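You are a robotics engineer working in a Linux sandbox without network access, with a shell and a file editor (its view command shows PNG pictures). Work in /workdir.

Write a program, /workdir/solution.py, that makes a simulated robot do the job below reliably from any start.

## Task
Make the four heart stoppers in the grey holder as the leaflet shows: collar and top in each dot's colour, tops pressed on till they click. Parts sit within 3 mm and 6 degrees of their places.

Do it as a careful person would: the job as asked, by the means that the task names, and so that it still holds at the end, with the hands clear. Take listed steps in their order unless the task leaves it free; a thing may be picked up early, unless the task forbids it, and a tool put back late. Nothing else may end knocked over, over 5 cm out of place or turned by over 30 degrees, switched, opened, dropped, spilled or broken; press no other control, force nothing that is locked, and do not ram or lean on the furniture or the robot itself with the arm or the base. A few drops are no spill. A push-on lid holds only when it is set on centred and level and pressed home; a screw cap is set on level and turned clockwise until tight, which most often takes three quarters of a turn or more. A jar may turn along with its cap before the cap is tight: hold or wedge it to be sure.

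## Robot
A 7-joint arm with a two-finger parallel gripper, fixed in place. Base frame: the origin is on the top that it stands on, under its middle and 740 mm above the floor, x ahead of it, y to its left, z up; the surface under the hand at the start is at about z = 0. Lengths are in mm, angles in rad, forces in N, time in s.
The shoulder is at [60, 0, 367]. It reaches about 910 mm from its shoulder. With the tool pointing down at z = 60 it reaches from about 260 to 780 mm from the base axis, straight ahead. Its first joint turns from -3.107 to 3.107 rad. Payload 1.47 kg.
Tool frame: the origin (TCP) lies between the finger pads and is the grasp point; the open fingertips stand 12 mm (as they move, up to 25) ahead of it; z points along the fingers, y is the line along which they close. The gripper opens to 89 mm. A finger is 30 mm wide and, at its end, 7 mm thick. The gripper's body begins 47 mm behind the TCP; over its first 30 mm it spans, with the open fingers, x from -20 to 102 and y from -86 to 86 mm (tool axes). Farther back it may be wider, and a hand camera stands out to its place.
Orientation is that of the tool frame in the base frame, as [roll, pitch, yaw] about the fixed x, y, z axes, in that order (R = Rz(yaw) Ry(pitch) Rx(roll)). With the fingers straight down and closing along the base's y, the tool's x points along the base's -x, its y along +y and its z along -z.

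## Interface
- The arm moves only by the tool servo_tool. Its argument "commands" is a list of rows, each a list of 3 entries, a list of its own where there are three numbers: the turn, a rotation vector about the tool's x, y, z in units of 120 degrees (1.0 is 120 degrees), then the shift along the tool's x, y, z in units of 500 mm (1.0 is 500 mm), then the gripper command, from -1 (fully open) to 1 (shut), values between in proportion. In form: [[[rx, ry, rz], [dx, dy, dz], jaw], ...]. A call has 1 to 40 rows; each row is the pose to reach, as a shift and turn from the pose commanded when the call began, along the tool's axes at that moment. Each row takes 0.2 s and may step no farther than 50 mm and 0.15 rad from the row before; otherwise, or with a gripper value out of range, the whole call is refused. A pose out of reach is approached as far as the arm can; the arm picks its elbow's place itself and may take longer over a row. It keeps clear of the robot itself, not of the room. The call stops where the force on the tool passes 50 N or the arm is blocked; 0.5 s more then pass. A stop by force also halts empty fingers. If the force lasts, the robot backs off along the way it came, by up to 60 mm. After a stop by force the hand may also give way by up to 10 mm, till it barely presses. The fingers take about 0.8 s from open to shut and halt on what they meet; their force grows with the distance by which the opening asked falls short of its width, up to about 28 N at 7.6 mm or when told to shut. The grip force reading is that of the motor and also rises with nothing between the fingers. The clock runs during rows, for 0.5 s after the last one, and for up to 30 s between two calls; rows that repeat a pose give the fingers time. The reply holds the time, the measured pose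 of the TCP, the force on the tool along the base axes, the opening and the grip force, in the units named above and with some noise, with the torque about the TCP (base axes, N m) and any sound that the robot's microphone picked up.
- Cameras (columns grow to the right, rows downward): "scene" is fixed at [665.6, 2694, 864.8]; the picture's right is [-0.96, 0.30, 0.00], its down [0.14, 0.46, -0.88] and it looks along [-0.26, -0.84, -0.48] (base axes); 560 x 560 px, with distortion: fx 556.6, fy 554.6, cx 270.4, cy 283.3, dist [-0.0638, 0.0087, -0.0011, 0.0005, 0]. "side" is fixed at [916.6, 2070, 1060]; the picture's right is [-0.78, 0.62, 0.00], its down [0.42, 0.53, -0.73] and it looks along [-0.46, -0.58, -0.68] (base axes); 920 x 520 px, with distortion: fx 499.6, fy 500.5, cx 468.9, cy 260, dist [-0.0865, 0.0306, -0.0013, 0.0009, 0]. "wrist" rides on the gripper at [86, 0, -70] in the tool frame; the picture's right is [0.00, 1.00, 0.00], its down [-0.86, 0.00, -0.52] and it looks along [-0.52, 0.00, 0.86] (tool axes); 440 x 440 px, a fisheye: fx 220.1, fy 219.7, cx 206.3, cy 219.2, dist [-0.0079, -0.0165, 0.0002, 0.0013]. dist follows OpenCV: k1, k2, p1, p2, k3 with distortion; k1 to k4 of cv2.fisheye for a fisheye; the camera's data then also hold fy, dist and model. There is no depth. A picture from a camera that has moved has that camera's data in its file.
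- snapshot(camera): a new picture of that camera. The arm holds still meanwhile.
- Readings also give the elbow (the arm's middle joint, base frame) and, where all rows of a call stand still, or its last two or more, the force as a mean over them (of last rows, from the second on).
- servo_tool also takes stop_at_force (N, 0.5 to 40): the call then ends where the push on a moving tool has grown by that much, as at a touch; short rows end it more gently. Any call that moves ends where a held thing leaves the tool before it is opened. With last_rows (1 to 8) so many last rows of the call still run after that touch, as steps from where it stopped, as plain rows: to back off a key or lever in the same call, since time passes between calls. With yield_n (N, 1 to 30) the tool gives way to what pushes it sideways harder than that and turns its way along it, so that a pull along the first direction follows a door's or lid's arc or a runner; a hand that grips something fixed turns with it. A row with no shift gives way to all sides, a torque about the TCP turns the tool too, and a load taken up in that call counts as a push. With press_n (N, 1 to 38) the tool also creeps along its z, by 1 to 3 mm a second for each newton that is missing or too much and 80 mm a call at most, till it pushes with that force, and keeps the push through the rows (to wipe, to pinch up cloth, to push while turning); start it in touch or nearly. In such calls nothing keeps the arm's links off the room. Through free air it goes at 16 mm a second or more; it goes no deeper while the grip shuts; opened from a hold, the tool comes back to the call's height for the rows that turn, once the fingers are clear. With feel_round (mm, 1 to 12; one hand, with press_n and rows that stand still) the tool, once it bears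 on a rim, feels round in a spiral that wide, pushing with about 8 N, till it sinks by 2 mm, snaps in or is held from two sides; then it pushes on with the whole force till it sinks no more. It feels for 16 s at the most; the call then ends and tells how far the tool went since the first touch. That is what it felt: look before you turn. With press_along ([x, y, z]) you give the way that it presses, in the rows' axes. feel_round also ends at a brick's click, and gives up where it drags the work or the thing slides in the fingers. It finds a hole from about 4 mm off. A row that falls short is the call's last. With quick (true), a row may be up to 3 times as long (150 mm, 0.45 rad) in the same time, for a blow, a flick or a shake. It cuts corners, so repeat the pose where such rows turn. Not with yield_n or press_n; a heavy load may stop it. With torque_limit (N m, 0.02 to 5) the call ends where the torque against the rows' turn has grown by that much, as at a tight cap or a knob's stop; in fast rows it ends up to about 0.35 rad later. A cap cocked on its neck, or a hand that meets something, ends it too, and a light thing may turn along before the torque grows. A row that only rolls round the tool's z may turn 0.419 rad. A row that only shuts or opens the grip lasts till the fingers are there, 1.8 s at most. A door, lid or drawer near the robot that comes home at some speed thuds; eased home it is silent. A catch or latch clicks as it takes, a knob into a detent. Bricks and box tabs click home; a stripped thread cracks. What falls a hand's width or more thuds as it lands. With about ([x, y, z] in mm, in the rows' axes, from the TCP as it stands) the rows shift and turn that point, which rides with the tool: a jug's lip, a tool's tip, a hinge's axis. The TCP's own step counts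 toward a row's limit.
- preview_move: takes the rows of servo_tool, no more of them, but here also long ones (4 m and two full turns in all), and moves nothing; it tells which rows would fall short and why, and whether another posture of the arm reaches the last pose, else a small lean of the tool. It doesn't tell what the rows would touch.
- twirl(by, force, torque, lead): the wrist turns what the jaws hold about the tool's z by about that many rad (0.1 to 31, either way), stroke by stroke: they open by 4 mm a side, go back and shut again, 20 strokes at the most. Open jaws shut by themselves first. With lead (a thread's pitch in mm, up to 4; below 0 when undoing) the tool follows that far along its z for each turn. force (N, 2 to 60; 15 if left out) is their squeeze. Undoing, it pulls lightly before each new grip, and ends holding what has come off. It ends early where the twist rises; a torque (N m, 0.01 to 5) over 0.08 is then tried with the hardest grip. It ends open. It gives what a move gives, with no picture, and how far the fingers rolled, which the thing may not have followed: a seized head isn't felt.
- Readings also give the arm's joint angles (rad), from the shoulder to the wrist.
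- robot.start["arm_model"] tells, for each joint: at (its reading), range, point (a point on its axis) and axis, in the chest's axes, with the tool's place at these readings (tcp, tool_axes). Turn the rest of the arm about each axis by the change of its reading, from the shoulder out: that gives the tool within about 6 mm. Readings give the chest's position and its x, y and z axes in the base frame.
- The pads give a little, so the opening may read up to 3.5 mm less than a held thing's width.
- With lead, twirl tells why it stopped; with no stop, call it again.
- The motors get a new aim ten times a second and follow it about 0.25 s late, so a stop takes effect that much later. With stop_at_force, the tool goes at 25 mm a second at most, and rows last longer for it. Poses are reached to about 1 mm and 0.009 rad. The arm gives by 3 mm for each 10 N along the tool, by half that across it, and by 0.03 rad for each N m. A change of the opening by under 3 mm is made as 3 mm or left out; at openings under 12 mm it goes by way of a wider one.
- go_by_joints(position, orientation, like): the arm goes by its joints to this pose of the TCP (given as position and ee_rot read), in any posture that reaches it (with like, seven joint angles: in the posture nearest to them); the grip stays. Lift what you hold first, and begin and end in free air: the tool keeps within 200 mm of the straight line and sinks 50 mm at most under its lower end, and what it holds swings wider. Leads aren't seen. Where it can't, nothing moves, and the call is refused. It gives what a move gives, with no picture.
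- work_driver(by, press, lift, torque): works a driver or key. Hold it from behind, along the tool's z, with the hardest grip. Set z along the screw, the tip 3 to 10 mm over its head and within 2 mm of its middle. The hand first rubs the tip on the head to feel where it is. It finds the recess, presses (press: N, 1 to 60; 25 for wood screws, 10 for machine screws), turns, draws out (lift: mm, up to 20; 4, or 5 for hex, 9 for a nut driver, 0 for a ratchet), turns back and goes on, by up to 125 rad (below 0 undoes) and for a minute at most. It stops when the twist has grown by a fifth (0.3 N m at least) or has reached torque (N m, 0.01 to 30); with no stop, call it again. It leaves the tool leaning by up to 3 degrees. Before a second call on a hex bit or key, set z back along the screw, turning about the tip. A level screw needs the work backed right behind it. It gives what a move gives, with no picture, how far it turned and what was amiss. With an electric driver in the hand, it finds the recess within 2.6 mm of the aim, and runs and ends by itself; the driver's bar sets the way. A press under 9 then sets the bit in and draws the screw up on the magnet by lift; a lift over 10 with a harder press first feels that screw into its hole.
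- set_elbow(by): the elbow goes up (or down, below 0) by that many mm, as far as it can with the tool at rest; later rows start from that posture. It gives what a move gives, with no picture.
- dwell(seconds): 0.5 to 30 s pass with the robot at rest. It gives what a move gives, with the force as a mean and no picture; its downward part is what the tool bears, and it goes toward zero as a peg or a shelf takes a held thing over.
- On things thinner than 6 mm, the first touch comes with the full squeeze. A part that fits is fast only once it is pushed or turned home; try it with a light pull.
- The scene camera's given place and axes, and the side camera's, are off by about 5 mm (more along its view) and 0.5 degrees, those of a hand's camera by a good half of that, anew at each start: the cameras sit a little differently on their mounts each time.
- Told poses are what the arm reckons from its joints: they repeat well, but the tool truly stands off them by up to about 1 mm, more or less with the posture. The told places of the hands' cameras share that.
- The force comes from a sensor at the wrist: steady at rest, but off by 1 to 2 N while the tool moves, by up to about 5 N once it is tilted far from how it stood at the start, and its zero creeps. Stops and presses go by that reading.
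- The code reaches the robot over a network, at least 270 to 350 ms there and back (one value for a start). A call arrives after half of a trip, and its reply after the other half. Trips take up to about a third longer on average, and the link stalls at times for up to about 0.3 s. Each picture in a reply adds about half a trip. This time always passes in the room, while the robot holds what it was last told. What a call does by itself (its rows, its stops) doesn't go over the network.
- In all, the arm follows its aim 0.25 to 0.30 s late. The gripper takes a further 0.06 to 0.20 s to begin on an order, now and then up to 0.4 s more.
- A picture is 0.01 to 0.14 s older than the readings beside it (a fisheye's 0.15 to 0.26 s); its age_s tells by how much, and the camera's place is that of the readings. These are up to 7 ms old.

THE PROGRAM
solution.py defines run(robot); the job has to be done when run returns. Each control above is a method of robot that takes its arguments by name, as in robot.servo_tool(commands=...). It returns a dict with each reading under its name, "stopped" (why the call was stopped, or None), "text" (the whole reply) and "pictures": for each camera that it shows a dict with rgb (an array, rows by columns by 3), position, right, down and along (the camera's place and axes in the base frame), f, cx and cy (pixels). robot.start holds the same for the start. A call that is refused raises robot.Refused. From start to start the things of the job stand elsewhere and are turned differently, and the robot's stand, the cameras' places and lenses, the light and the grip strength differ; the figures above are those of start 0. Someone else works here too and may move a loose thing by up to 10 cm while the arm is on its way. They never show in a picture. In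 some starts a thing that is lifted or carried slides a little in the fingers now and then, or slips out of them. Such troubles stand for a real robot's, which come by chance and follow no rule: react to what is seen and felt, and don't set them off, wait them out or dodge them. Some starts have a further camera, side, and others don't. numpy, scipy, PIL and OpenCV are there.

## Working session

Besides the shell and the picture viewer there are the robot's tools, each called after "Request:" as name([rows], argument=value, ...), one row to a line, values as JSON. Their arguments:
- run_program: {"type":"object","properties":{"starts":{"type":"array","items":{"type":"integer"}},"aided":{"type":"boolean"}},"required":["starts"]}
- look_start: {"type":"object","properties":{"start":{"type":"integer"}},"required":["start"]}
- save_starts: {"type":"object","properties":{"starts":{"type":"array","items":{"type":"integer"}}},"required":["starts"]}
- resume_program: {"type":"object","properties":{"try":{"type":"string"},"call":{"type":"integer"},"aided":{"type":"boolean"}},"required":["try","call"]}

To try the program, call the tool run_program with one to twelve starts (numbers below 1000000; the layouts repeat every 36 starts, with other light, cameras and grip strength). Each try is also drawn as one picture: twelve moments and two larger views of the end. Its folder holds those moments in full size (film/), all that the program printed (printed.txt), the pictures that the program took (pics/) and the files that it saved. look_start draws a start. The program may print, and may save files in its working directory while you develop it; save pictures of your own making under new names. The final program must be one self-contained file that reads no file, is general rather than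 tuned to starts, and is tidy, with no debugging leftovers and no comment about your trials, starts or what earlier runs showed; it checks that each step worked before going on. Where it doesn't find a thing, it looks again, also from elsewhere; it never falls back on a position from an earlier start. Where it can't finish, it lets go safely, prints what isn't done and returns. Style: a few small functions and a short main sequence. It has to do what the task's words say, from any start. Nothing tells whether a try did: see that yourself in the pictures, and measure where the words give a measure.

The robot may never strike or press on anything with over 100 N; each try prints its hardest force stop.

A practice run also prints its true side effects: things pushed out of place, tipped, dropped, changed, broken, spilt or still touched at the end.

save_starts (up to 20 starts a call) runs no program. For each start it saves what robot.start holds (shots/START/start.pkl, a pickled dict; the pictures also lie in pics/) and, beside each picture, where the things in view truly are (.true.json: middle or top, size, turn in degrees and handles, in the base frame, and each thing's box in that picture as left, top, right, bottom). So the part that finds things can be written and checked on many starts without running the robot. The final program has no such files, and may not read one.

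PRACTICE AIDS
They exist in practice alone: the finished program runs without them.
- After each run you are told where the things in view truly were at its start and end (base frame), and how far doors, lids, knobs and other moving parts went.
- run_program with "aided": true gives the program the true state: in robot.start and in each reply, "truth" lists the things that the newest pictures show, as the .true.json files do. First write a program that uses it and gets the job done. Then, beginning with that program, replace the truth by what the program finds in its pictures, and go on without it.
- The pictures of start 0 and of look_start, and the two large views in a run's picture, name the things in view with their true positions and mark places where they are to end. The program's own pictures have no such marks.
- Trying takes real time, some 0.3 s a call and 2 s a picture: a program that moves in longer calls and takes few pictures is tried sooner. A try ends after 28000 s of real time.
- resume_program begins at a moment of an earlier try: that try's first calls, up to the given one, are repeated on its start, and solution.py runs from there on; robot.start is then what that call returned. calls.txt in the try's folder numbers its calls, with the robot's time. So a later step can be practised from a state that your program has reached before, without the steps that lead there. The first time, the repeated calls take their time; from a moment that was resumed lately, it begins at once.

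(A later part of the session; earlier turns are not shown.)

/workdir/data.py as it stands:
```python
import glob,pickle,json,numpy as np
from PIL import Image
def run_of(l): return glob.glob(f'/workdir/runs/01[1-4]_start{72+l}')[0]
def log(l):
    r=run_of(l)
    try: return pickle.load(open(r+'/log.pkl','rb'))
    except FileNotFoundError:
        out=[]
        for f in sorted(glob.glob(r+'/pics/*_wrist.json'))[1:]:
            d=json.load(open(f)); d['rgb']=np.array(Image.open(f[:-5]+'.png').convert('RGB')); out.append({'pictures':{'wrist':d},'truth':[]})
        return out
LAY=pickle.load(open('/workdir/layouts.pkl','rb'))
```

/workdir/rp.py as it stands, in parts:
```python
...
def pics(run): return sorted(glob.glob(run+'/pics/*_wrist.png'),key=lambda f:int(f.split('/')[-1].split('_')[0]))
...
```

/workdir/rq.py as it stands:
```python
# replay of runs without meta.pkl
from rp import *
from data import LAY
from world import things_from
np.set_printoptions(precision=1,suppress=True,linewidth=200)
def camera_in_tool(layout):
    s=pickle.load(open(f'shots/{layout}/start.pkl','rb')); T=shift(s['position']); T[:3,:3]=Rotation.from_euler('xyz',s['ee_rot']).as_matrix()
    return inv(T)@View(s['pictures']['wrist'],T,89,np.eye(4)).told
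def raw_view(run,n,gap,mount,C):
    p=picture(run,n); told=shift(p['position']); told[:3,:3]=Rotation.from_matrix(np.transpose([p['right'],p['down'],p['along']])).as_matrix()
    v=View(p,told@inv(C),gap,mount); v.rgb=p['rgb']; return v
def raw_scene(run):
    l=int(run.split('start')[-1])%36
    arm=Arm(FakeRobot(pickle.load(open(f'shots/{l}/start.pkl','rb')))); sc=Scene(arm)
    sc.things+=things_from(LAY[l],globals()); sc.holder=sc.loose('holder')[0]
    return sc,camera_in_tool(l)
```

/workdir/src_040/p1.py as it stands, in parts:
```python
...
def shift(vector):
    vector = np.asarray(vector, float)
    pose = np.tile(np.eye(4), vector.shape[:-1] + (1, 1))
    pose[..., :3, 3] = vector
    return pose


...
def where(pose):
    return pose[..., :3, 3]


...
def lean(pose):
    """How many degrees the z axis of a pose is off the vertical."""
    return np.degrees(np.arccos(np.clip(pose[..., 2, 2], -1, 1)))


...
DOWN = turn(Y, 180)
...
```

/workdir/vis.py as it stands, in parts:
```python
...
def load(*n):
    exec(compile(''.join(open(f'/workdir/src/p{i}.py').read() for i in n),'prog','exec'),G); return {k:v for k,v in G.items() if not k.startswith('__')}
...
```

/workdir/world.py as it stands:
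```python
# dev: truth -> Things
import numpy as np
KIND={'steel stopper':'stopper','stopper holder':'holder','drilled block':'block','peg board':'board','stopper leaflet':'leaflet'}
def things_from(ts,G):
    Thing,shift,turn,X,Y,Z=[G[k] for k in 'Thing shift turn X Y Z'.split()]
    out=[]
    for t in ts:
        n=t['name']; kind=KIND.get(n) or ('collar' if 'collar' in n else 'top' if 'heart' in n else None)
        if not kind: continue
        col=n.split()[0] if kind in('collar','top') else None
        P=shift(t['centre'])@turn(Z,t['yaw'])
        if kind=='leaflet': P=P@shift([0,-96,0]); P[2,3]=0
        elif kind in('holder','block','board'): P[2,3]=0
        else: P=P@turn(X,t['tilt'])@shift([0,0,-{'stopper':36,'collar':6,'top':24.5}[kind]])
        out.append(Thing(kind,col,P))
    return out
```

Request:
run_program(starts=[342,344,346,347,348,349], aided=false)

```text
start 342: the program ran to its end; ended at 1022 s after 458 calls; force stops 0; side effects: none; picture: runs/041_start342/film.png
truly, at the start (base frame, mm): stopper holder middle [433.0, -32.0, 20.0], turned -134.0 degrees; steel stopper middle [578.0, 206.0, 36.0], turned -43.0 degrees; red collar middle [517.0, 121.0, 6.0], turned 5.0 degrees; steel stopper middle [744.0, 151.0, 36.0], turned -147.0 degrees; yellow collar middle [365.0, 42.0, 6.0], turned -139.0 degrees; steel stopper middle [314.0, 64.0, 36.0], turned 112.0 degrees; teal collar middle [819.0, 47.0, 6.0], turned -161.0 degrees; steel stopper middle [623.0, -16.0, 36.0], turned 65.0 degrees; purple collar middle [401.0, 85.0, 6.0], turned 121.0 degrees; red heart top middle [410.0, -219.0, 10.0], turned -69.0 degrees; yellow heart top middle [192.0, -251.0, 21.0], turned -32.0 degrees; teal heart top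 middle [512.0, -57.0, 10.0], turned -141.0 degrees; purple heart top middle [266.0, 77.0, 10.0], turned 56.0 degrees; peg board middle [209.0, -154.0, 14.0], turned -140.0 degrees; stopper leaflet middle [623.0, -199.0, 133.0], turned -135.0 degrees
truly, at the end (base frame, mm): stopper holder middle [433.0, -32.0, 20.0], turned -134.0 degrees; steel stopper middle [502.0, 32.0, 42.0], turned -42.0 degrees; red collar middle [502.0, 32.0, 60.0], turned -9.0 degrees; steel stopper middle [372.0, -101.0, 42.0], turned -88.0 degrees; yellow collar middle [459.0, -12.0, 60.0], turned -155.0 degrees; steel stopper middle [415.0, -58.0, 42.0], turned 82.0 degrees; teal collar middle [414.0, -58.0, 60.0], turned 65.0 degrees; steel stopper middle [459.0, -13.0, 42.0], turned 65.0 degrees; purple collar middle [372.0, -101.0, 60.0], turned 77.0 degrees; red heart top middle [502.0, 31.0, 91.0], turned 45.0 degrees; yellow heart top middle [459.0, -13.0, 91.0], turned 45.0 degrees; teal heart top middle [415.0, -58.0, 91.0], turned 46.0 degrees; purple heart top middle [372.0, -101.0, 91.0], turned 46.0 degrees; stopper leaflet middle [623.0, -199.0, 133.0], turned -135.0 degrees; drilled block middle [642.0, 86.0, 19.0], turned -135.0 degrees; peg board middle [209.0, -154.0, 14.0], turned -140.0 degrees
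Setback: the yellow top is no longer where it was
All four heart stoppers are made.

start 344: the program ran to its end; ended at 1153 s after 486 calls; force stops 0; side effects: none; picture: runs/041_start344/film.png
truly, at the start (base frame, mm): stopper holder middle [481.0, 247.0, 20.0], turned -133.0 degrees; steel stopper middle [485.0, 465.0, 36.0], turned 172.0 degrees; red collar middle [305.0, 294.0, 6.0], turned -130.0 degrees; steel stopper middle [427.0, 341.0, 36.0], turned -109.0 degrees; yellow collar middle [572.0, 215.0, 6.0], turned 164.0 degrees; steel stopper middle [801.0, 334.0, 36.0], turned -9.0 degrees; teal collar middle [590.0, 432.0, 6.0], turned -172.0 degrees; steel stopper middle [496.0, 585.0, 36.0], turned -102.0 degrees; purple collar middle [656.0, 496.0, 6.0], turned 13.0 degrees; red heart top middle [510.0, 130.0, 10.0], turned 53.0 degrees; yellow heart top middle [362.0, -56.0, 10.0], turned 167.0 degrees; teal heart top middle [294.0, 273.0, 18.0], turned -18.0 degrees; purple heart top middle [326.0, 121.0, 20.0], turned 30.0 degrees; peg board middle [253.0, 165.0, 14.0], turned -133.0 degrees; drilled block middle [677.0, 334.0, 19.0], turned -135.0 degrees
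truly, at the end (base frame, mm): stopper holder middle [481.0, 247.0, 20.0], turned -133.0 degrees; steel stopper middle [549.0, 310.0, 42.0], turned 159.0 degrees; red collar middle [549.0, 310.0, 60.0], turned -142.0 degrees; steel stopper middle [506.0, 265.0, 42.0], turned -122.0 degrees; yellow collar middle [506.0, 266.0, 60.0], turned -179.0 degrees; steel stopper middle [421.0, 175.0, 42.0], turned 142.0 degrees; teal collar middle [463.0, 220.0, 60.0], turned 175.0 degrees; steel stopper middle [463.0, 220.0, 42.0], turned -25.0 degrees; purple collar middle [421.0, 175.0, 60.0], turned 135.0 degrees; red heart top middle [549.0, 310.0, 91.0], turned 47.0 degrees; yellow heart top middle [506.0, 265.0, 91.0], turned 47.0 degrees; teal heart top middle [463.0, 220.0, 91.0], turned 47.0 degrees; purple heart top middle [421.0, 175.0, 91.0], turned 47.0 degrees; peg board middle [253.0, 165.0, 14.0], turned -133.0 degrees; stopper leaflet middle [659.0, 48.0, 133.0], turned -135.0 degrees
Setback: the yellow top is no longer where it was
All four heart stoppers are made.

start 346: the program ran to its end; ended at 1179 s after 472 calls; force stops 0; side effects: none; picture: runs/041_start346/film.png
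truly, at the start (base frame, mm): stopper holder middle [344.0, 368.0, 20.0], turned -93.0 degrees; steel stopper middle [158.0, 419.0, 36.0], turned -165.0 degrees; red collar middle [295.0, 564.0, 6.0], turned -61.0 degrees; steel stopper middle [434.0, 468.0, 36.0], turned -33.0 degrees; yellow collar middle [142.0, 577.0, 6.0], turned 24.0 degrees; steel stopper middle [435.0, 677.0, 36.0], turned 46.0 degrees; teal collar middle [293.0, 663.0, 6.0], turned -12.0 degrees; steel stopper middle [367.0, 664.0, 36.0], turned 150.0 degrees; purple collar middle [245.0, 498.0, 6.0], turned -1.0 degrees; red heart top middle [429.0, 70.0, 10.0], turned 33.0 degrees; yellow heart top middle [252.0, 375.0, 10.0], turned 145.0 degrees; teal heart top middle [326.0, 29.0, 10.0], turned 72.0 degrees; purple heart top middle [301.0, 117.0, 26.0], turned 130.0 degrees; peg board middle [289.0, 132.0, 14.0], turned -96.0 degrees; stopper leaflet middle [582.0, 350.0, 133.0], turned -90.0 degrees
truly, at the end (base frame, mm): stopper holder middle [344.0, 368.0, 20.0], turned -93.0 degrees; steel stopper middle [355.0, 460.0, 42.0], turned 175.0 degrees; red collar middle [355.0, 460.0, 60.0], turned -64.0 degrees; steel stopper middle [348.0, 336.0, 42.0], turned -37.0 degrees; yellow collar middle [352.0, 398.0, 60.0], turned -10.0 degrees; steel stopper middle [344.0, 274.0, 42.0], turned 162.0 degrees; teal collar middle [348.0, 336.0, 60.0], turned -61.0 degrees; steel stopper middle [353.0, 398.0, 42.0], turned -124.0 degrees; purple collar middle [344.0, 275.0, 60.0], turned -20.0 degrees; red heart top middle [355.0, 460.0, 91.0], turned 87.0 degrees; yellow heart top middle [353.0, 398.0, 91.0], turned 86.0 degrees; teal heart top middle [348.0, 336.0, 91.0], turned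 -94.0 degrees; purple heart top middle [344.0, 274.0, 91.0], turned -94.0 degrees; peg board middle [291.0, 134.0, 14.0], turned -95.0 degrees; stopper leaflet middle [582.0, 350.0, 133.0], turned -90.0 degrees
Setback: the purple top could not be gripped
All four heart stoppers are made.

start 347: the program ran to its end; ended at 1105 s after 440 calls; force stops 0; side effects: none; picture: runs/041_start347/film.png
truly, at the start (base frame, mm): stopper holder middle [445.0, 284.0, 20.0], turned 0.0 degrees; steel stopper middle [358.0, 86.0, 36.0], turned 100.0 degrees; red collar middle [145.0, 343.0, 6.0], turned -30.0 degrees; steel stopper middle [416.0, 418.0, 36.0], turned 8.0 degrees; yellow collar middle [147.0, 103.0, 6.0], turned 104.0 degrees; steel stopper middle [244.0, 166.0, 36.0], turned -74.0 degrees; teal collar middle [344.0, 183.0, 6.0], turned 87.0 degrees; steel stopper middle [129.0, 440.0, 36.0], turned 81.0 degrees; purple collar middle [257.0, 220.0, 6.0], turned 91.0 degrees; red heart top middle [543.0, 407.0, 10.0], turned 55.0 degrees; yellow heart top middle [685.0, 422.0, 10.0], turned 67.0 degrees; teal heart top middle [763.0, 269.0, 26.0], turned -6.0 degrees; purple heart top middle [672.0, 333.0, 26.0], turned -139.0 degrees; drilled block middle [235.0, 393.0, 19.0], turned 0.0 degrees
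truly, at the end (base frame, mm): stopper holder middle [445.0, 284.0, 20.0], turned 0.0 degrees; steel stopper middle [475.0, 290.0, 42.0], turned 113.0 degrees; red collar middle [351.0, 292.0, 60.0], turned -15.0 degrees; steel stopper middle [537.0, 291.0, 42.0], turned -7.0 degrees; yellow collar middle [413.0, 291.0, 60.0], turned 149.0 degrees; steel stopper middle [351.0, 291.0, 42.0], turned -73.0 degrees; teal collar middle [475.0, 291.0, 60.0], turned 102.0 degrees; steel stopper middle [413.0, 291.0, 42.0], turned 35.0 degrees; purple collar middle [537.0, 291.0, 60.0], turned 31.0 degrees; red heart top middle [351.0, 291.0, 91.0], turned 180.0 degrees; yellow heart top middle [413.0, 291.0, 91.0], turned 180.0 degrees; teal heart top middle [475.0, 290.0, 91.0], turned 0.0 degrees; purple heart top middle [537.0, 291.0, 91.0], turned -180.0 degrees; drilled block middle [235.0, 393.0, 19.0], turned 0.0 degrees
All four heart stoppers are made.

start 348: the program ran to its end; ended at 1028 s after 428 calls; force stops 0; side effects: none; picture: runs/041_start348/film.png
truly, at the start (base frame, mm): stopper holder middle [290.0, 231.0, 20.0], turned -86.0 degrees; steel stopper middle [181.0, 580.0, 36.0], turned 51.0 degrees; red collar middle [354.0, 572.0, 6.0], turned 85.0 degrees; steel stopper middle [391.0, 184.0, 36.0], turned -165.0 degrees; yellow collar middle [405.0, 318.0, 6.0], turned -23.0 degrees; steel stopper middle [205.0, 361.0, 36.0], turned 173.0 degrees; teal collar middle [459.0, 597.0, 6.0], turned 173.0 degrees; steel stopper middle [106.0, 444.0, 36.0], turned 4.0 degrees; purple collar middle [226.0, 417.0, 6.0], turned 52.0 degrees; red heart top middle [253.0, -36.0, 26.0], turned 39.0 degrees; yellow heart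 top middle [435.0, 217.0, 10.0], turned 179.0 degrees; teal heart top middle [363.0, -78.0, 10.0], turned -145.0 degrees; purple heart top middle [411.0, 296.0, 18.0], turned 19.0 degrees; drilled block middle [393.0, 465.0, 19.0], turned -90.0 degrees
truly, at the end (base frame, mm): stopper holder middle [290.0, 231.0, 20.0], turned -86.0 degrees; steel stopper middle [294.0, 262.0, 42.0], turned -22.0 degrees; red collar middle [289.0, 324.0, 60.0], turned 104.0 degrees; steel stopper middle [299.0, 200.0, 42.0], turned -147.0 degrees; yellow collar middle [294.0, 262.0, 60.0], turned -18.0 degrees; steel stopper middle [303.0, 140.0, 42.0], turned 175.0 degrees; teal collar middle [299.0, 200.0, 60.0], turned 82.0 degrees; steel stopper middle [289.0, 324.0, 42.0], turned -8.0 degrees; purple collar middle [304.0, 140.0, 60.0], turned 12.0 degrees; red heart top middle [289.0, 324.0, 91.0], turned -86.0 degrees; yellow heart top middle [294.0, 262.0, 91.0], turned -85.0 degrees; teal heart top middle [299.0, 200.0, 91.0], turned 94.0 degrees; purple heart top middle [303.0, 140.0, 91.0], turned -86.0 degrees; stopper leaflet middle [583.0, 280.0, 133.0], turned -90.0 degrees; drilled block middle [393.0, 465.0, 19.0], turned -90.0 degrees; peg board middle [259.0, -8.0, 14.0], turned -96.0 degrees
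Setback: the teal collar is no longer where it was
All four heart stoppers are made.

start 349: the program ran to its end; ended at 1081 s after 468 calls; force stops 0; side effects: none; picture: runs/041_start349/film.png
truly, at the start (base frame, mm): stopper holder middle [427.0, 87.0, 20.0], turned -131.0 degrees; steel stopper middle [499.0, 33.0, 36.0], turned 122.0 degrees; red collar middle [298.0, 114.0, 6.0], turned -165.0 degrees; steel stopper middle [744.0, 204.0, 36.0], turned 96.0 degrees; yellow collar middle [546.0, 220.0, 6.0], turned -105.0 degrees; steel stopper middle [609.0, 315.0, 36.0], turned 74.0 degrees; teal collar middle [590.0, 90.0, 6.0], turned -124.0 degrees; steel stopper middle [748.0, 124.0, 36.0], turned -48.0 degrees; purple collar middle [401.0, 181.0, 6.0], turned 85.0 degrees; red heart top middle [165.0, -190.0, 10.0], turned -143.0 degrees; yellow heart top middle [523.0, -34.0, 10.0], turned 144.0 degrees; teal heart top middle [334.0, -202.0, 10.0], turned 103.0 degrees; purple heart top middle [475.0, -84.0, 10.0], turned 159.0 degrees
truly, at the end (base frame, mm): stopper holder middle [427.0, 87.0, 20.0], turned -131.0 degrees; steel stopper middle [411.0, 61.0, 42.0], turned 139.0 degrees; red collar middle [493.0, 154.0, 60.0], turned 169.0 degrees; steel stopper middle [452.0, 107.0, 42.0], turned 83.0 degrees; yellow collar middle [452.0, 107.0, 60.0], turned -117.0 degrees; steel stopper middle [493.0, 153.0, 42.0], turned 105.0 degrees; teal collar middle [411.0, 61.0, 60.0], turned -165.0 degrees; steel stopper middle [370.0, 15.0, 42.0], turned -165.0 degrees; purple collar middle [370.0, 15.0, 60.0], turned -31.0 degrees; red heart top middle [493.0, 153.0, 91.0], turned 48.0 degrees; yellow heart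 top middle [452.0, 107.0, 91.0], turned -132.0 degrees; teal heart top middle [410.0, 61.0, 91.0], turned 48.0 degrees; purple heart top middle [370.0, 15.0, 91.0], turned 49.0 degrees; stopper leaflet middle [614.0, -141.0, 133.0], turned -135.0 degrees; peg board middle [245.0, -138.0, 14.0], turned -167.0 degrees; drilled block middle [642.0, 157.0, 19.0], turned -135.0 degrees
Setback: the red top is no longer where it was
All four heart stoppers are made.
```

Request:
run_program(starts=[350,352,353,354,356,358], aided=false)

```text
start 350: the program ran to its end; ended at 929 s after 392 calls; force stops 0; side effects: none; picture: runs/042_start350/film.png
truly, at the start (base frame, mm): stopper holder middle [344.0, -162.0, 20.0], turned 95.0 degrees; steel stopper middle [436.0, -256.0, 36.0], turned -162.0 degrees; red collar middle [615.0, -230.0, 6.0], turned 79.0 degrees; steel stopper middle [531.0, -85.0, 36.0], turned 65.0 degrees; yellow collar middle [521.0, -221.0, 6.0], turned 118.0 degrees; steel stopper middle [657.0, -388.0, 36.0], turned 25.0 degrees; teal collar middle [498.0, -147.0, 6.0], turned -62.0 degrees; steel stopper middle [589.0, -170.0, 36.0], turned -10.0 degrees; purple collar middle [263.0, -306.0, 6.0], turned 84.0 degrees; red heart top middle [186.0, -266.0, 10.0], turned 34.0 degrees; yellow heart top middle [249.0, -347.0, 10.0], turned 64.0 degrees; teal heart top middle [122.0, -265.0, 10.0], turned 147.0 degrees; purple heart top middle [157.0, -169.0, 26.0], turned -6.0 degrees; drilled block middle [565.0, -343.0, 19.0], turned -180.0 degrees; peg board middle [211.0, -171.0, 14.0], turned 177.0 degrees; stopper leaflet middle [354.0, -520.0, 133.0], turned -177.0 degrees
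truly, at the end (base frame, mm): stopper holder middle [344.0, -162.0, 20.0], turned 95.0 degrees; steel stopper middle [336.0, -131.0, 42.0], turned 173.0 degrees; red collar middle [347.0, -254.0, 60.0], turned 69.0 degrees; steel stopper middle [341.0, -193.0, 42.0], turned 41.0 degrees; yellow collar middle [341.0, -193.0, 60.0], turned 139.0 degrees; steel stopper middle [330.0, -70.0, 42.0], turned 166.0 degrees; teal collar middle [336.0, -131.0, 60.0], turned -57.0 degrees; steel stopper middle [347.0, -255.0, 42.0], turned -5.0 degrees; purple collar middle [330.0, -69.0, 60.0], turned 104.0 degrees; red heart top middle [347.0, -255.0, 91.0], turned 95.0 degrees; yellow heart top middle [341.0, -193.0, 91.0], turned -85.0 degrees; teal heart top middle [336.0, -131.0, 91.0], turned -84.0 degrees; purple heart top middle [330.0, -70.0, 91.0], turned -84.0 degrees; peg board middle [211.0, -170.0, 14.0], turned 177.0 degrees; drilled block middle [565.0, -343.0, 19.0], turned -180.0 degrees; stopper leaflet middle [354.0, -520.0, 133.0], turned -177.0 degrees
All four heart stoppers are made.

start 352: the program ran to its end; ended at 1235 s after 480 calls; force stops 0; side effects: none; picture: runs/042_start352/film.png
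truly, at the start (base frame, mm): stopper holder middle [196.0, 400.0, 20.0], turned -2.0 degrees; steel stopper middle [342.0, 322.0, 36.0], turned 40.0 degrees; red collar middle [427.0, 287.0, 6.0], turned 120.0 degrees; steel stopper middle [181.0, 593.0, 36.0], turned 174.0 degrees; yellow collar middle [182.0, 525.0, 6.0], turned -107.0 degrees; steel stopper middle [87.0, 513.0, 36.0], turned -42.0 degrees; teal collar middle [398.0, 691.0, 6.0], turned 168.0 degrees; steel stopper middle [417.0, 401.0, 36.0], turned -3.0 degrees; purple collar middle [251.0, 214.0, 6.0], turned -166.0 degrees; red heart top middle [280.0, -16.0, 18.0], turned 60.0 degrees; yellow heart top middle [313.0, 107.0, 26.0], turned 146.0 degrees; teal heart top middle [431.0, 3.0, 10.0], turned 77.0 degrees; purple heart top middle [448.0, 274.0, 18.0], turned 118.0 degrees
truly, at the end (base frame, mm): stopper holder middle [196.0, 400.0, 20.0], turned -2.0 degrees; steel stopper middle [228.0, 404.0, 42.0], turned 40.0 degrees; red collar middle [104.0, 408.0, 60.0], turned 133.0 degrees; steel stopper middle [288.0, 403.0, 42.0], turned 158.0 degrees; yellow collar middle [167.0, 407.0, 60.0], turned -124.0 degrees; steel stopper middle [166.0, 407.0, 42.0], turned -45.0 degrees; teal collar middle [229.0, 404.0, 60.0], turned 46.0 degrees; steel stopper middle [104.0, 408.0, 42.0], turned 27.0 degrees; purple collar middle [288.0, 402.0, 60.0], turned -166.0 degrees; red heart top middle [104.0, 408.0, 91.0], turned 179.0 degrees; yellow heart top middle [166.0, 407.0, 91.0], turned -2.0 degrees; teal heart top middle [228.0, 404.0, 91.0], turned 178.0 degrees; purple heart top middle [288.0, 403.0, 91.0], turned -1.0 degrees; peg board middle [291.0, 75.0, 14.0], turned -122.0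 degrees; stopper leaflet middle [584.0, 335.0, 133.0], turned -90.0 degrees; drilled block middle [393.0, 565.0, 19.0], turned -90.0 degrees
Setback: the yellow top is no longer where it was
All four heart stoppers are made.

start 353: the program ran to its end; ended at 1047 s after 435 calls; force stops 0; side effects: none; picture: runs/042_start353/film.png
truly, at the start (base frame, mm): stopper holder middle [203.0, 337.0, 20.0], turned 172.0 degrees; steel stopper middle [225.0, 237.0, 36.0], turned 153.0 degrees; red collar middle [297.0, 209.0, 6.0], turned -158.0 degrees; steel stopper middle [3.0, 521.0, 36.0], turned 108.0 degrees; yellow collar middle [-16.0, 463.0, 6.0], turned 30.0 degrees; steel stopper middle [34.0, 392.0, 36.0], turned 16.0 degrees; teal collar middle [252.0, 503.0, 6.0], turned -153.0 degrees; steel stopper middle [169.0, 522.0, 36.0], turned 113.0 degrees; purple collar middle [149.0, 204.0, 6.0], turned -61.0 degrees; red heart top middle [315.0, -96.0, 10.0], turned -114.0 degrees; yellow heart top middle [353.0, 125.0, 10.0], turned 160.0 degrees; teal heart top middle [369.0, -17.0, 10.0], turned 117.0 degrees; purple heart top middle [274.0, 110.0, 10.0], turned -178.0 degrees; drilled block middle [343.0, 465.0, 19.0], turned -90.0 degrees; tall poured block middle [177.0, 775.0, 21.0], turned 10.0 degrees; medium poured block middle [274.0, 772.0, 16.0], turned -110.0 degrees
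truly, at the end (base frame, mm): stopper holder middle [203.0, 337.0, 20.0], turned 172.0 degrees; steel stopper middle [110.0, 344.0, 42.0], turned 175.0 degrees; red collar middle [296.0, 317.0, 60.0], turned -137.0 degrees; steel stopper middle [232.0, 327.0, 42.0], turned 38.0 degrees; yellow collar middle [232.0, 327.0, 60.0], turned 21.0 degrees; steel stopper middle [172.0, 335.0, 42.0], turned -8.0 degrees; teal collar middle [172.0, 335.0, 60.0], turned -131.0 degrees; steel stopper middle [295.0, 318.0, 42.0], turned 91.0 degrees; purple collar middle [109.0, 344.0, 60.0], turned -11.0 degrees; red heart top middle [295.0, 318.0, 91.0], turned 172.0 degrees; yellow heart top middle [232.0, 327.0, 91.0], turned 171.0 degrees; teal heart top middle [172.0, 335.0, 91.0], turned 172.0 degrees; purple heart top middle [110.0, 344.0, 91.0], turned -8.0 degrees; drilled block middle [344.0, 465.0, 19.0], turned -90.0 degrees; stopper leaflet middle [532.0, 250.0, 133.0], turned -90.0 degrees; peg board middle [268.0, 15.0, 14.0], turned -90.0 degrees
All four heart stoppers are made.

start 354: the program ran to its end; ended at 1100 s after 462 calls; force stops 0; side effects: none; picture: runs/042_start354/film.png
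truly, at the start (base frame, mm): stopper holder middle [91.0, 267.0, 20.0], turned -1.0 degrees; steel stopper middle [330.0, 196.0, 36.0], turned 137.0 degrees; red collar middle [275.0, 172.0, 6.0], turned 167.0 degrees; steel stopper middle [371.0, 556.0, 36.0], turned 113.0 degrees; yellow collar middle [10.0, 445.0, 6.0], turned 166.0 degrees; steel stopper middle [160.0, 431.0, 36.0], turned 133.0 degrees; teal collar middle [130.0, 493.0, 6.0], turned 58.0 degrees; steel stopper middle [8.0, 378.0, 36.0], turned 153.0 degrees; purple collar middle [319.0, 557.0, 6.0], turned -169.0 degrees; red heart top middle [270.0, -87.0, 10.0], turned -102.0 degrees; yellow heart top middle [137.0, 361.0, 10.0], turned 2.0 degrees; teal heart top middle [340.0, -97.0, 10.0], turned 145.0 degrees; purple heart top middle [321.0, 313.0, 10.0], turned -39.0 degrees; drilled block middle [293.0, 465.0, 19.0], turned -90.0 degrees; stopper leaflet middle [475.0, 313.0, 133.0], turned -90.0 degrees; peg board middle [218.0, 15.0, 14.0], turned -90.0 degrees
truly, at the end (base frame, mm): stopper holder middle [91.0, 267.0, 20.0], turned -1.0 degrees; steel stopper middle [184.0, 271.0, 42.0], turned 153.0 degrees; red collar middle [-1.0, 275.0, 60.0], turned -179.0 degrees; steel stopper middle [-1.0, 275.0, 42.0], turned 21.0 degrees; yellow collar middle [61.0, 274.0, 60.0], turned 135.0 degrees; steel stopper middle [123.0, 272.0, 42.0], turned 134.0 degrees; teal collar middle [123.0, 272.0, 60.0], turned 43.0 degrees; steel stopper middle [61.0, 274.0, 42.0], turned 169.0 degrees; purple collar middle [183.0, 271.0, 60.0], turned 176.0 degrees; red heart top middle [-1.0, 275.0, 91.0], turned -2.0 degrees; yellow heart top middle [61.0, 274.0, 91.0], turned 179.0 degrees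; teal heart top middle [123.0, 272.0, 91.0], turned 180.0 degrees; purple heart top middle [184.0, 271.0, 91.0], turned 179.0 degrees; drilled block middle [293.0, 465.0, 19.0], turned -90.0 degrees; stopper leaflet middle [475.0, 313.0, 133.0], turned -90.0 degrees
All four heart stoppers are made.

start 356: the program ran to its end; ended at 1378 s after 566 calls; force stops 0; side effects: none; picture: runs/042_start356/film.png
truly, at the start (base frame, mm): stopper holder middle [462.0, -302.0, 20.0], turned -178.0 degrees; steel stopper middle [669.0, -253.0, 36.0], turned -147.0 degrees; red collar middle [714.0, -134.0, 6.0], turned 14.0 degrees; steel stopper middle [720.0, -278.0, 36.0], turned 15.0 degrees; yellow collar middle [526.0, -391.0, 6.0], turned 132.0 degrees; steel stopper middle [454.0, -155.0, 36.0], turned -52.0 degrees; teal collar middle [351.0, -402.0, 6.0], turned 87.0 degrees; steel stopper middle [745.0, -397.0, 36.0], turned -84.0 degrees; purple collar middle [397.0, -204.0, 6.0], turned 88.0 degrees; red heart top middle [100.0, -313.0, 20.0], turned -74.0 degrees; yellow heart top middle [392.0, -422.0, 10.0], turned 166.0 degrees; teal heart top middle [221.0, -431.0, 10.0], turned 74.0 degrees; purple heart top middle [561.0, -411.0, 14.0], turned -163.0 degrees; peg board middle [168.0, -249.0, 14.0], turned -173.0 degrees; stopper leaflet middle [458.0, -577.0, 133.0], turned 180.0 degrees
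truly, at the end (base frame, mm): stopper holder middle [462.0, -302.0, 20.0], turned -178.0 degrees; steel stopper middle [492.0, -306.0, 42.0], turned -160.0 degrees; red collar middle [555.0, -303.0, 60.0], turned -13.0 degrees; steel stopper middle [368.0, -310.0, 42.0], turned -13.0 degrees; yellow collar middle [492.0, -306.0, 60.0], turned 105.0 degrees; steel stopper middle [554.0, -303.0, 42.0], turned -51.0 degrees; teal collar middle [430.0, -309.0, 60.0], turned 90.0 degrees; steel stopper middle [430.0, -308.0, 42.0], turned -5.0 degrees; purple collar middle [368.0, -310.0, 60.0], turned 76.0 degrees; red heart top middle [554.0, -303.0, 91.0], turned 2.0 degrees; yellow heart top middle [492.0, -306.0, 91.0], turned 3.0 degrees; teal heart top middle [430.0, -308.0, 91.0], turned 3.0 degrees; purple heart top middle [368.0, -310.0, 91.0], turned 3.0 degrees; peg board middle [168.0, -249.0, 14.0], turned -173.0 degrees; stopper leaflet middle [458.0, -577.0, 133.0], turned 180.0 degrees
Setback: the stopper is no longer where it was
Setback: the yellow collar is no longer where it was
All four heart stoppers are made.

start 358: the program ran to its end; ended at 1581 s after 629 calls; force stops 0; side effects: none; picture: runs/042_start358/film.png
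truly, at the start (base frame, mm): stopper holder middle [214.0, 285.0, 20.0], turned -102.0 degrees; steel stopper middle [92.0, 492.0, 36.0], turned -137.0 degrees; red collar middle [258.0, 663.0, 6.0], turned 147.0 degrees; steel stopper middle [178.0, 500.0, 36.0], turned -143.0 degrees; yellow collar middle [326.0, 221.0, 6.0], turned 5.0 degrees; steel stopper middle [237.0, 479.0, 36.0], turned 168.0 degrees; teal collar middle [200.0, 588.0, 6.0], turned -174.0 degrees; steel stopper middle [83.0, 418.0, 36.0], turned 39.0 degrees; purple collar middle [463.0, 605.0, 6.0], turned 6.0 degrees; red heart top middle [357.0, 41.0, 25.0], turned -53.0 degrees; yellow heart top middle [314.0, -53.0, 10.0], turned 0.0 degrees; teal heart top middle [287.0, 17.0, 26.0], turned -144.0 degrees; purple heart top middle [328.0, 197.0, 18.0], turned -24.0 degrees
truly, at the end (base frame, mm): stopper holder middle [214.0, 285.0, 20.0], turned -102.0 degrees; steel stopper middle [240.0, 374.0, 42.0], turned -148.0 degrees; red collar middle [240.0, 374.0, 60.0], turned -164.0 degrees; steel stopper middle [213.0, 252.0, 42.0], turned -111.0 degrees; yellow collar middle [226.0, 313.0, 60.0], turned 23.0 degrees; steel stopper middle [227.0, 313.0, 42.0], turned 156.0 degrees; teal collar middle [213.0, 252.0, 60.0], turned 113.0 degrees; steel stopper middle [200.0, 192.0, 42.0], turned -1.0 degrees; purple collar middle [200.0, 192.0, 60.0], turned -111.0 degrees; red heart top middle [240.0, 374.0, 91.0], turned -102.0 degrees; yellow heart top middle [227.0, 313.0, 91.0], turned -102.0 degrees; teal heart top middle [213.0, 252.0, 91.0], turned -103.0 degrees; purple heart top middle [200.0, 192.0, 91.0], turned -103.0 degrees; stopper leaflet middle [520.0, 281.0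, 133.0], turned -93.0 degrees; drilled block middle [343.0, 515.0, 19.0], turned -90.0 degrees; peg board middle [286.0, 69.0, 14.0], turned -92.0 degrees
Setback: the yellow top left the fingers
Setback: the yellow top left the fingers
Setback: the yellow top left the fingers
All four heart stoppers are made.
```

```bash
cd /workdir && export OMP_NUM_THREADS=1 OPENBLAS_NUM_THREADS=1; cat > t81.py <<'E'
import sys
from rq import *
np.set_printoptions(precision=0,suppress=True)
run=sys.argv[1]; P=pics(run); C=camera_in_tool(int(run.split('start')[-1])%36); T=[]
for f in P:
    p=json.load(open(f[:-4]+'.json')); told=shift(p['position']); told[:3,:3]=np.transpose([p['right'],p['down'],p['along']]); T.append(told@inv(C))
calls=open(run+'/calls.txt').read().split('\n'); k=0; after={}
for c in calls:
    if not c: continue
    if 'snapshot' in c: k+=1
    else: after.setdefault(k,[]).append(c.split()[-1][0]+c.split()[1].split('.')[0])
for n in range(2,len(P)):
    if abs(T[n][2,3]-330)<3 and abs(T[n-1][2,3]-330)>3: print(n-1,where(T[n-1]),round(float(lean(T[n-1]@DOWN))),' '.join(after[n-1]))
E
python t81.py runs/042_start358; python t81.py runs/039_start325
```

```text
71 [315. -88.  78.] 34 s638 s640 s643 g647 s648 s649 g652
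95 [ 87. 604.  80.] 31 s814 s816 s819 s822 s823 s825 g827 g829
111 [ -5. 664.  77.] 13 s929 s932 s935 s942 g944 s945 s947 g948 g950 g952
48 [397. 670. 129.] 20 s485 s487 s489 s490 s492 g494 g496
85 [281. 261.  82.] 29 s877 s879 s882 s883 s885 g887
118 [281. 128.  78.] 23 s1234 s1236 s1239 s1240 s1242 g1244 g1246 g1248
179 [380.  27.  98.] 10 s1843 s1845 s1848 g1851 s1852 s1853 g1857
```

Request:
run_program(starts=[395,391,370,368,381,360], aided=false)

```text
start 395: the program ran to its end; ended at 1098 s after 431 calls; force stops 0; side effects: none; picture: runs/043_start395/film.png
truly, at the start (base frame, mm): stopper holder middle [451.0, -305.0, 20.0], turned 168.0 degrees; steel stopper middle [642.0, -167.0, 36.0], turned -99.0 degrees; red collar middle [408.0, -420.0, 6.0], turned -137.0 degrees; steel stopper middle [644.0, -309.0, 13.0], turned 31.0 degrees; yellow collar middle [755.0, -392.0, 6.0], turned 40.0 degrees; steel stopper middle [800.0, -314.0, 36.0], turned -57.0 degrees; teal collar middle [479.0, -135.0, 6.0], turned 146.0 degrees; steel stopper middle [480.0, -432.0, 36.0], turned 6.0 degrees; purple collar middle [365.0, -204.0, 6.0], turned -1.0 degrees; red heart top middle [119.0, -438.0, 10.0], turned -38.0 degrees; yellow heart top middle [338.0, -446.0, 10.0], turned 160.0 degrees; teal heart top middle [170.0, -243.0, 26.0], turned -134.0 degrees; purple heart top middle [248.0, -209.0, 26.0], turned -10.0 degrees; peg board middle [202.0, -230.0, 14.0], turned -173.0 degrees; stopper leaflet middle [450.0, -582.0, 133.0], turned -180.0 degrees
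truly, at the end (base frame, mm): stopper holder middle [451.0, -305.0, 20.0], turned 168.0 degrees; steel stopper middle [359.0, -291.0, 42.0], turned -158.0 degrees; red collar middle [541.0, -331.0, 60.0], turned -119.0 degrees; steel stopper middle [480.0, -318.0, 42.0], turned -50.0 degrees; yellow collar middle [480.0, -318.0, 60.0], turned 104.0 degrees; steel stopper middle [540.0, -330.0, 42.0], turned 3.0 degrees; teal collar middle [419.0, -304.0, 60.0], turned 119.0 degrees; steel stopper middle [419.0, -304.0, 42.0], turned -24.0 degrees; purple collar middle [359.0, -291.0, 60.0], turned -28.0 degrees; red heart top middle [540.0, -330.0, 91.0], turned -13.0 degrees; yellow heart top middle [480.0, -318.0, 91.0], turned -13.0 degrees; teal heart top middle [419.0, -304.0, 91.0], turned -13.0 degrees; purple heart top middle [359.0, -291.0, 91.0], turned -12.0 degrees; peg board middle [202.0, -230.0, 14.0], turned -173.0 degrees; stopper leaflet middle [450.0, -582.0, 133.0], turned -180.0 degrees
All four heart stoppers are made.

start 391: the program ran to its end; ended at 1385 s after 540 calls; force stops 0; side effects: none; picture: runs/043_start391/film.png
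truly, at the start (base frame, mm): stopper holder middle [429.0, 149.0, 20.0], turned 13.0 degrees; steel stopper middle [217.0, 444.0, 36.0], turned -148.0 degrees; red collar middle [471.0, 250.0, 6.0], turned 32.0 degrees; steel stopper middle [370.0, 268.0, 36.0], turned 21.0 degrees; yellow collar middle [542.0, 287.0, 6.0], turned 178.0 degrees; steel stopper middle [198.0, 294.0, 36.0], turned 41.0 degrees; teal collar middle [308.0, 590.0, 6.0], turned -174.0 degrees; steel stopper middle [672.0, 234.0, 36.0], turned -131.0 degrees; purple collar middle [442.0, 429.0, 6.0], turned -139.0 degrees; red heart top middle [559.0, 381.0, 10.0], turned 179.0 degrees; yellow heart top middle [756.0, 431.0, 10.0], turned 75.0 degrees; teal heart top middle [627.0, 313.0, 10.0], turned 64.0 degrees; purple heart top middle [841.0, 237.0, 26.0], turned 147.0 degrees
truly, at the end (base frame, mm): stopper holder middle [429.0, 149.0, 20.0], turned 13.0 degrees; steel stopper middle [337.0, 135.0, 42.0], turned 164.0 degrees; red collar middle [338.0, 135.0, 60.0], turned -16.0 degrees; steel stopper middle [398.0, 148.0, 42.0], turned 2.0 degrees; yellow collar middle [398.0, 148.0, 60.0], turned 140.0 degrees; steel stopper middle [518.0, 175.0, 42.0], turned 1.0 degrees; teal collar middle [459.0, 162.0, 60.0], turned 63.0 degrees; steel stopper middle [458.0, 162.0, 42.0], turned -135.0 degrees; purple collar middle [519.0, 175.0, 60.0], turned -171.0 degrees; red heart top middle [337.0, 135.0, 91.0], turned -167.0 degrees; yellow heart top middle [398.0, 148.0, 91.0], turned -168.0 degrees; teal heart top middle [458.0, 162.0, 91.0], turned -168.0 degrees; purple heart top middle [518.0, 175.0, 91.0], turned -168.0 degrees; drilled block middle [335.0, 393.0, 19.0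], turned 0.0 degrees
Setback: the yellow collar left the fingers
All four heart stoppers are made.

start 370: the program ran to its end; ended at 1130 s after 464 calls; force stops 0; side effects: none; picture: runs/043_start370/film.png
truly, at the start (base frame, mm): stopper holder middle [469.0, 33.0, 20.0], turned 134.0 degrees; steel stopper middle [550.0, 174.0, 36.0], turned -134.0 degrees; red collar middle [646.0, 286.0, 6.0], turned -109.0 degrees; steel stopper middle [586.0, 48.0, 36.0], turned 48.0 degrees; yellow collar middle [637.0, 25.0, 6.0], turned -53.0 degrees; steel stopper middle [598.0, 256.0, 36.0], turned 38.0 degrees; teal collar middle [759.0, 241.0, 6.0], turned 120.0 degrees; steel stopper middle [505.0, 374.0, 36.0], turned -11.0 degrees; purple collar middle [529.0, 83.0, 6.0], turned 129.0 degrees; red heart top middle [339.0, -291.0, 10.0], turned -37.0 degrees; yellow heart top middle [310.0, -53.0, 26.0], turned 12.0 degrees; teal heart top middle [464.0, -80.0, 10.0], turned -107.0 degrees; purple heart top middle [441.0, 183.0, 10.0], turned -93.0 degrees; stopper leaflet middle [656.0, -158.0, 133.0], turned -137.0 degrees; peg board middle [272.0, -19.0, 14.0], turned -120.0 degrees; drilled block middle [677.0, 122.0, 19.0], turned -135.0 degrees
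truly, at the end (base frame, mm): stopper holder middle [469.0, 33.0, 20.0], turned 134.0 degrees; steel stopper middle [529.0, -38.0, 42.0], turned -135.0 degrees; red collar middle [529.0, -38.0, 60.0], turned 174.0 degrees; steel stopper middle [400.0, 96.0, 42.0], turned 46.0 degrees; yellow collar middle [486.0, 6.0, 60.0], turned -84.0 degrees; steel stopper middle [486.0, 7.0, 42.0], turned 22.0 degrees; teal collar middle [443.0, 52.0, 60.0], turned -16.0 degrees; steel stopper middle [443.0, 52.0, 42.0], turned -57.0 degrees; purple collar middle [400.0, 96.0, 60.0], turned 97.0 degrees; red heart top middle [529.0, -38.0, 91.0], turned 134.0 degrees; yellow heart top middle [486.0, 7.0, 91.0], turned -46.0 degrees; teal heart top middle [443.0, 52.0, 91.0], turned -46.0 degrees; purple heart top middle [400.0, 96.0, 91.0], turned -46.0 degrees; peg board middle [273.0, -21.0, 14.0], turned -120.0 degrees; stopper leaflet middle [656.0, -158.0, 133.0], turned -137.0 degrees; drilled block middle [677.0, 122.0, 19.0], turned -135.0 degrees
Setback: the red top is no longer where it was
All four heart stoppers are made.

start 368: the program ran to its end; ended at 1287 s after 497 calls; force stops 0; side effects: none; picture: runs/043_start368/film.png
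truly, at the start (base frame, mm): stopper holder middle [520.0, 279.0, 20.0], turned -3.0 degrees; steel stopper middle [398.0, 166.0, 36.0], turned -137.0 degrees; red collar middle [257.0, 272.0, 6.0], turned 110.0 degrees; steel stopper middle [202.0, 445.0, 36.0], turned -15.0 degrees; yellow collar middle [611.0, 178.0, 6.0], turned 114.0 degrees; steel stopper middle [244.0, 376.0, 36.0], turned 93.0 degrees; teal collar middle [573.0, 423.0, 6.0], turned 79.0 degrees; steel stopper middle [255.0, 186.0, 36.0], turned -63.0 degrees; purple collar middle [463.0, 409.0, 6.0], turned 84.0 degrees; red heart top middle [429.0, 387.0, 10.0], turned -53.0 degrees; yellow heart top middle [487.0, 424.0, 17.0], turned -172.0 degrees; teal heart top middle [854.0, 200.0, 41.0], turned 44.0 degrees; purple heart top middle [711.0, 285.0, 10.0], turned 161.0 degrees; medium poured block middle [28.0, 324.0, 16.0], turned -20.0 degrees; tall poured block middle [25.0, 227.0, 21.0], turned 100.0 degrees; drilled block middle [335.0, 393.0, 19.0], turned 0.0 degrees
truly, at the end (base frame, mm): stopper holder middle [520.0, 279.0, 20.0], turned -3.0 degrees; steel stopper middle [612.0, 281.0, 42.0], turned -141.0 degrees; red collar middle [427.0, 289.0, 60.0], turned 91.0 degrees; steel stopper middle [551.0, 284.0, 42.0], turned -78.0 degrees; yellow collar middle [489.0, 286.0, 60.0], turned 112.0 degrees; steel stopper middle [427.0, 289.0, 42.0], turned 91.0 degrees; teal collar middle [550.0, 284.0, 60.0], turned 90.0 degrees; steel stopper middle [489.0, 287.0, 42.0], turned -80.0 degrees; purple collar middle [612.0, 281.0, 60.0], turned 81.0 degrees; red heart top middle [427.0, 289.0, 91.0], turned 177.0 degrees; yellow heart top middle [489.0, 287.0, 91.0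], turned 178.0 degrees; teal heart top middle [551.0, 284.0, 91.0], turned -3.0 degrees; purple heart top middle [612.0, 281.0, 91.0], turned 178.0 degrees; drilled block middle [335.0, 393.0, 19.0], turned 0.0 degrees
Setback: the yellow top is no longer where it was
All four heart stoppers are made.

start 381: the program ran to its end; ended at 1165 s after 466 calls; force stops 0; side effects: none; picture: runs/043_start381/film.png
truly, at the start (base frame, mm): stopper holder middle [257.0, 328.0, 20.0], turned -84.0 degrees; steel stopper middle [331.0, 725.0, 36.0], turned 176.0 degrees; red collar middle [365.0, 624.0, 6.0], turned 23.0 degrees; steel stopper middle [142.0, 510.0, 13.0], turned 150.0 degrees; yellow collar middle [161.0, 457.0, 6.0], turned 77.0 degrees; steel stopper middle [495.0, 590.0, 36.0], turned 75.0 degrees; steel stopper middle [219.0, 493.0, 36.0], turned -129.0 degrees; purple collar middle [347.0, 341.0, 6.0], turned -107.0 degrees; red heart top middle [387.0, 277.0, 10.0], turned 175.0 degrees; yellow heart top middle [124.0, 392.0, 21.0], turned -90.0 degrees; teal heart top middle [288.0, 10.0, 10.0], turned -50.0 degrees; purple heart top middle [310.0, 131.0, 26.0], turned 47.0 degrees; stopper leaflet middle [531.0, 334.0, 133.0], turned -89.0 degrees; peg board middle [268.0, 115.0, 14.0], turned -90.0 degrees
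truly, at the end (base frame, mm): stopper holder middle [257.0, 328.0, 20.0], turned -84.0 degrees; steel stopper middle [254.0, 421.0, 42.0], turned -60.0 degrees; red collar middle [254.0, 421.0, 60.0], turned 13.0 degrees; steel stopper middle [260.0, 359.0, 42.0], turned -84.0 degrees; yellow collar middle [261.0, 359.0, 60.0], turned 68.0 degrees; steel stopper middle [272.0, 236.0, 42.0], turned -67.0 degrees; teal collar middle [266.0, 298.0, 60.0], turned 7.0 degrees; steel stopper middle [266.0, 297.0, 42.0], turned -169.0 degrees; purple collar middle [272.0, 236.0, 60.0], turned -102.0 degrees; red heart top middle [254.0, 421.0, 91.0], turned -85.0 degrees; yellow heart top middle [260.0, 359.0, 91.0], turned -84.0 degrees; teal heart top middle [266.0, 297.0, 91.0], turned 96.0 degrees; purple heart top middle [272.0, 236.0, 91.0], turned 95.0 degrees; peg board middle [268.0, 115.0, 14.0], turned -90.0 degrees; stopper leaflet middle [531.0, 334.0, 133.0], turned -89.0 degrees
Setback: none of the parts needed next can be found and gripped
All four heart stoppers are made.

start 360: the program ran to its end; ended at 1172 s after 482 calls; force stops 0; side effects: none; picture: runs/043_start360/film.png
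truly, at the start (base frame, mm): stopper holder middle [530.0, 169.0, 20.0], turned -132.0 degrees; steel stopper middle [394.0, 166.0, 36.0], turned -174.0 degrees; red collar middle [483.0, 356.0, 6.0], turned -20.0 degrees; steel stopper middle [453.0, 255.0, 36.0], turned 89.0 degrees; yellow collar middle [714.0, 167.0, 6.0], turned 172.0 degrees; steel stopper middle [633.0, 80.0, 36.0], turned 64.0 degrees; teal collar middle [651.0, 151.0, 6.0], turned -33.0 degrees; steel stopper middle [653.0, 358.0, 36.0], turned -47.0 degrees; purple collar middle [602.0, 441.0, 6.0], turned 143.0 degrees; red heart top middle [557.0, 80.0, 10.0], turned 45.0 degrees; yellow heart top middle [403.0, -142.0, 10.0], turned 172.0 degrees; teal heart top middle [515.0, 30.0, 10.0], turned -69.0 degrees; purple heart top middle [303.0, -127.0, 10.0], turned 7.0 degrees; peg board middle [377.0, -2.0, 14.0], turned -135.0 degrees
truly, at the end (base frame, mm): stopper holder middle [530.0, 169.0, 20.0], turned -132.0 degrees; steel stopper middle [596.0, 233.0, 42.0], turned 173.0 degrees; red collar middle [596.0, 234.0, 60.0], turned -32.0 degrees; steel stopper middle [513.0, 141.0, 42.0], turned 79.0 degrees; yellow collar middle [555.0, 188.0, 60.0], turned -170.0 degrees; steel stopper middle [472.0, 97.0, 42.0], turned 65.0 degrees; teal collar middle [513.0, 141.0, 60.0], turned -15.0 degrees; steel stopper middle [554.0, 188.0, 42.0], turned -62.0 degrees; purple collar middle [472.0, 97.0, 60.0], turned 41.0 degrees; red heart top middle [596.0, 233.0, 91.0], turned 48.0 degrees; yellow heart top middle [554.0, 187.0, 91.0], turned 48.0 degrees; teal heart top middle [513.0, 141.0, 91.0], turned 47.0 degrees; purple heart top middle [472.0, 97.0, 91.0], turned 48.0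 degrees; peg board middle [377.0, -2.0, 14.0], turned -135.0 degrees
Setback: the purple top is no longer where it was
All four heart stoppers are made.
```

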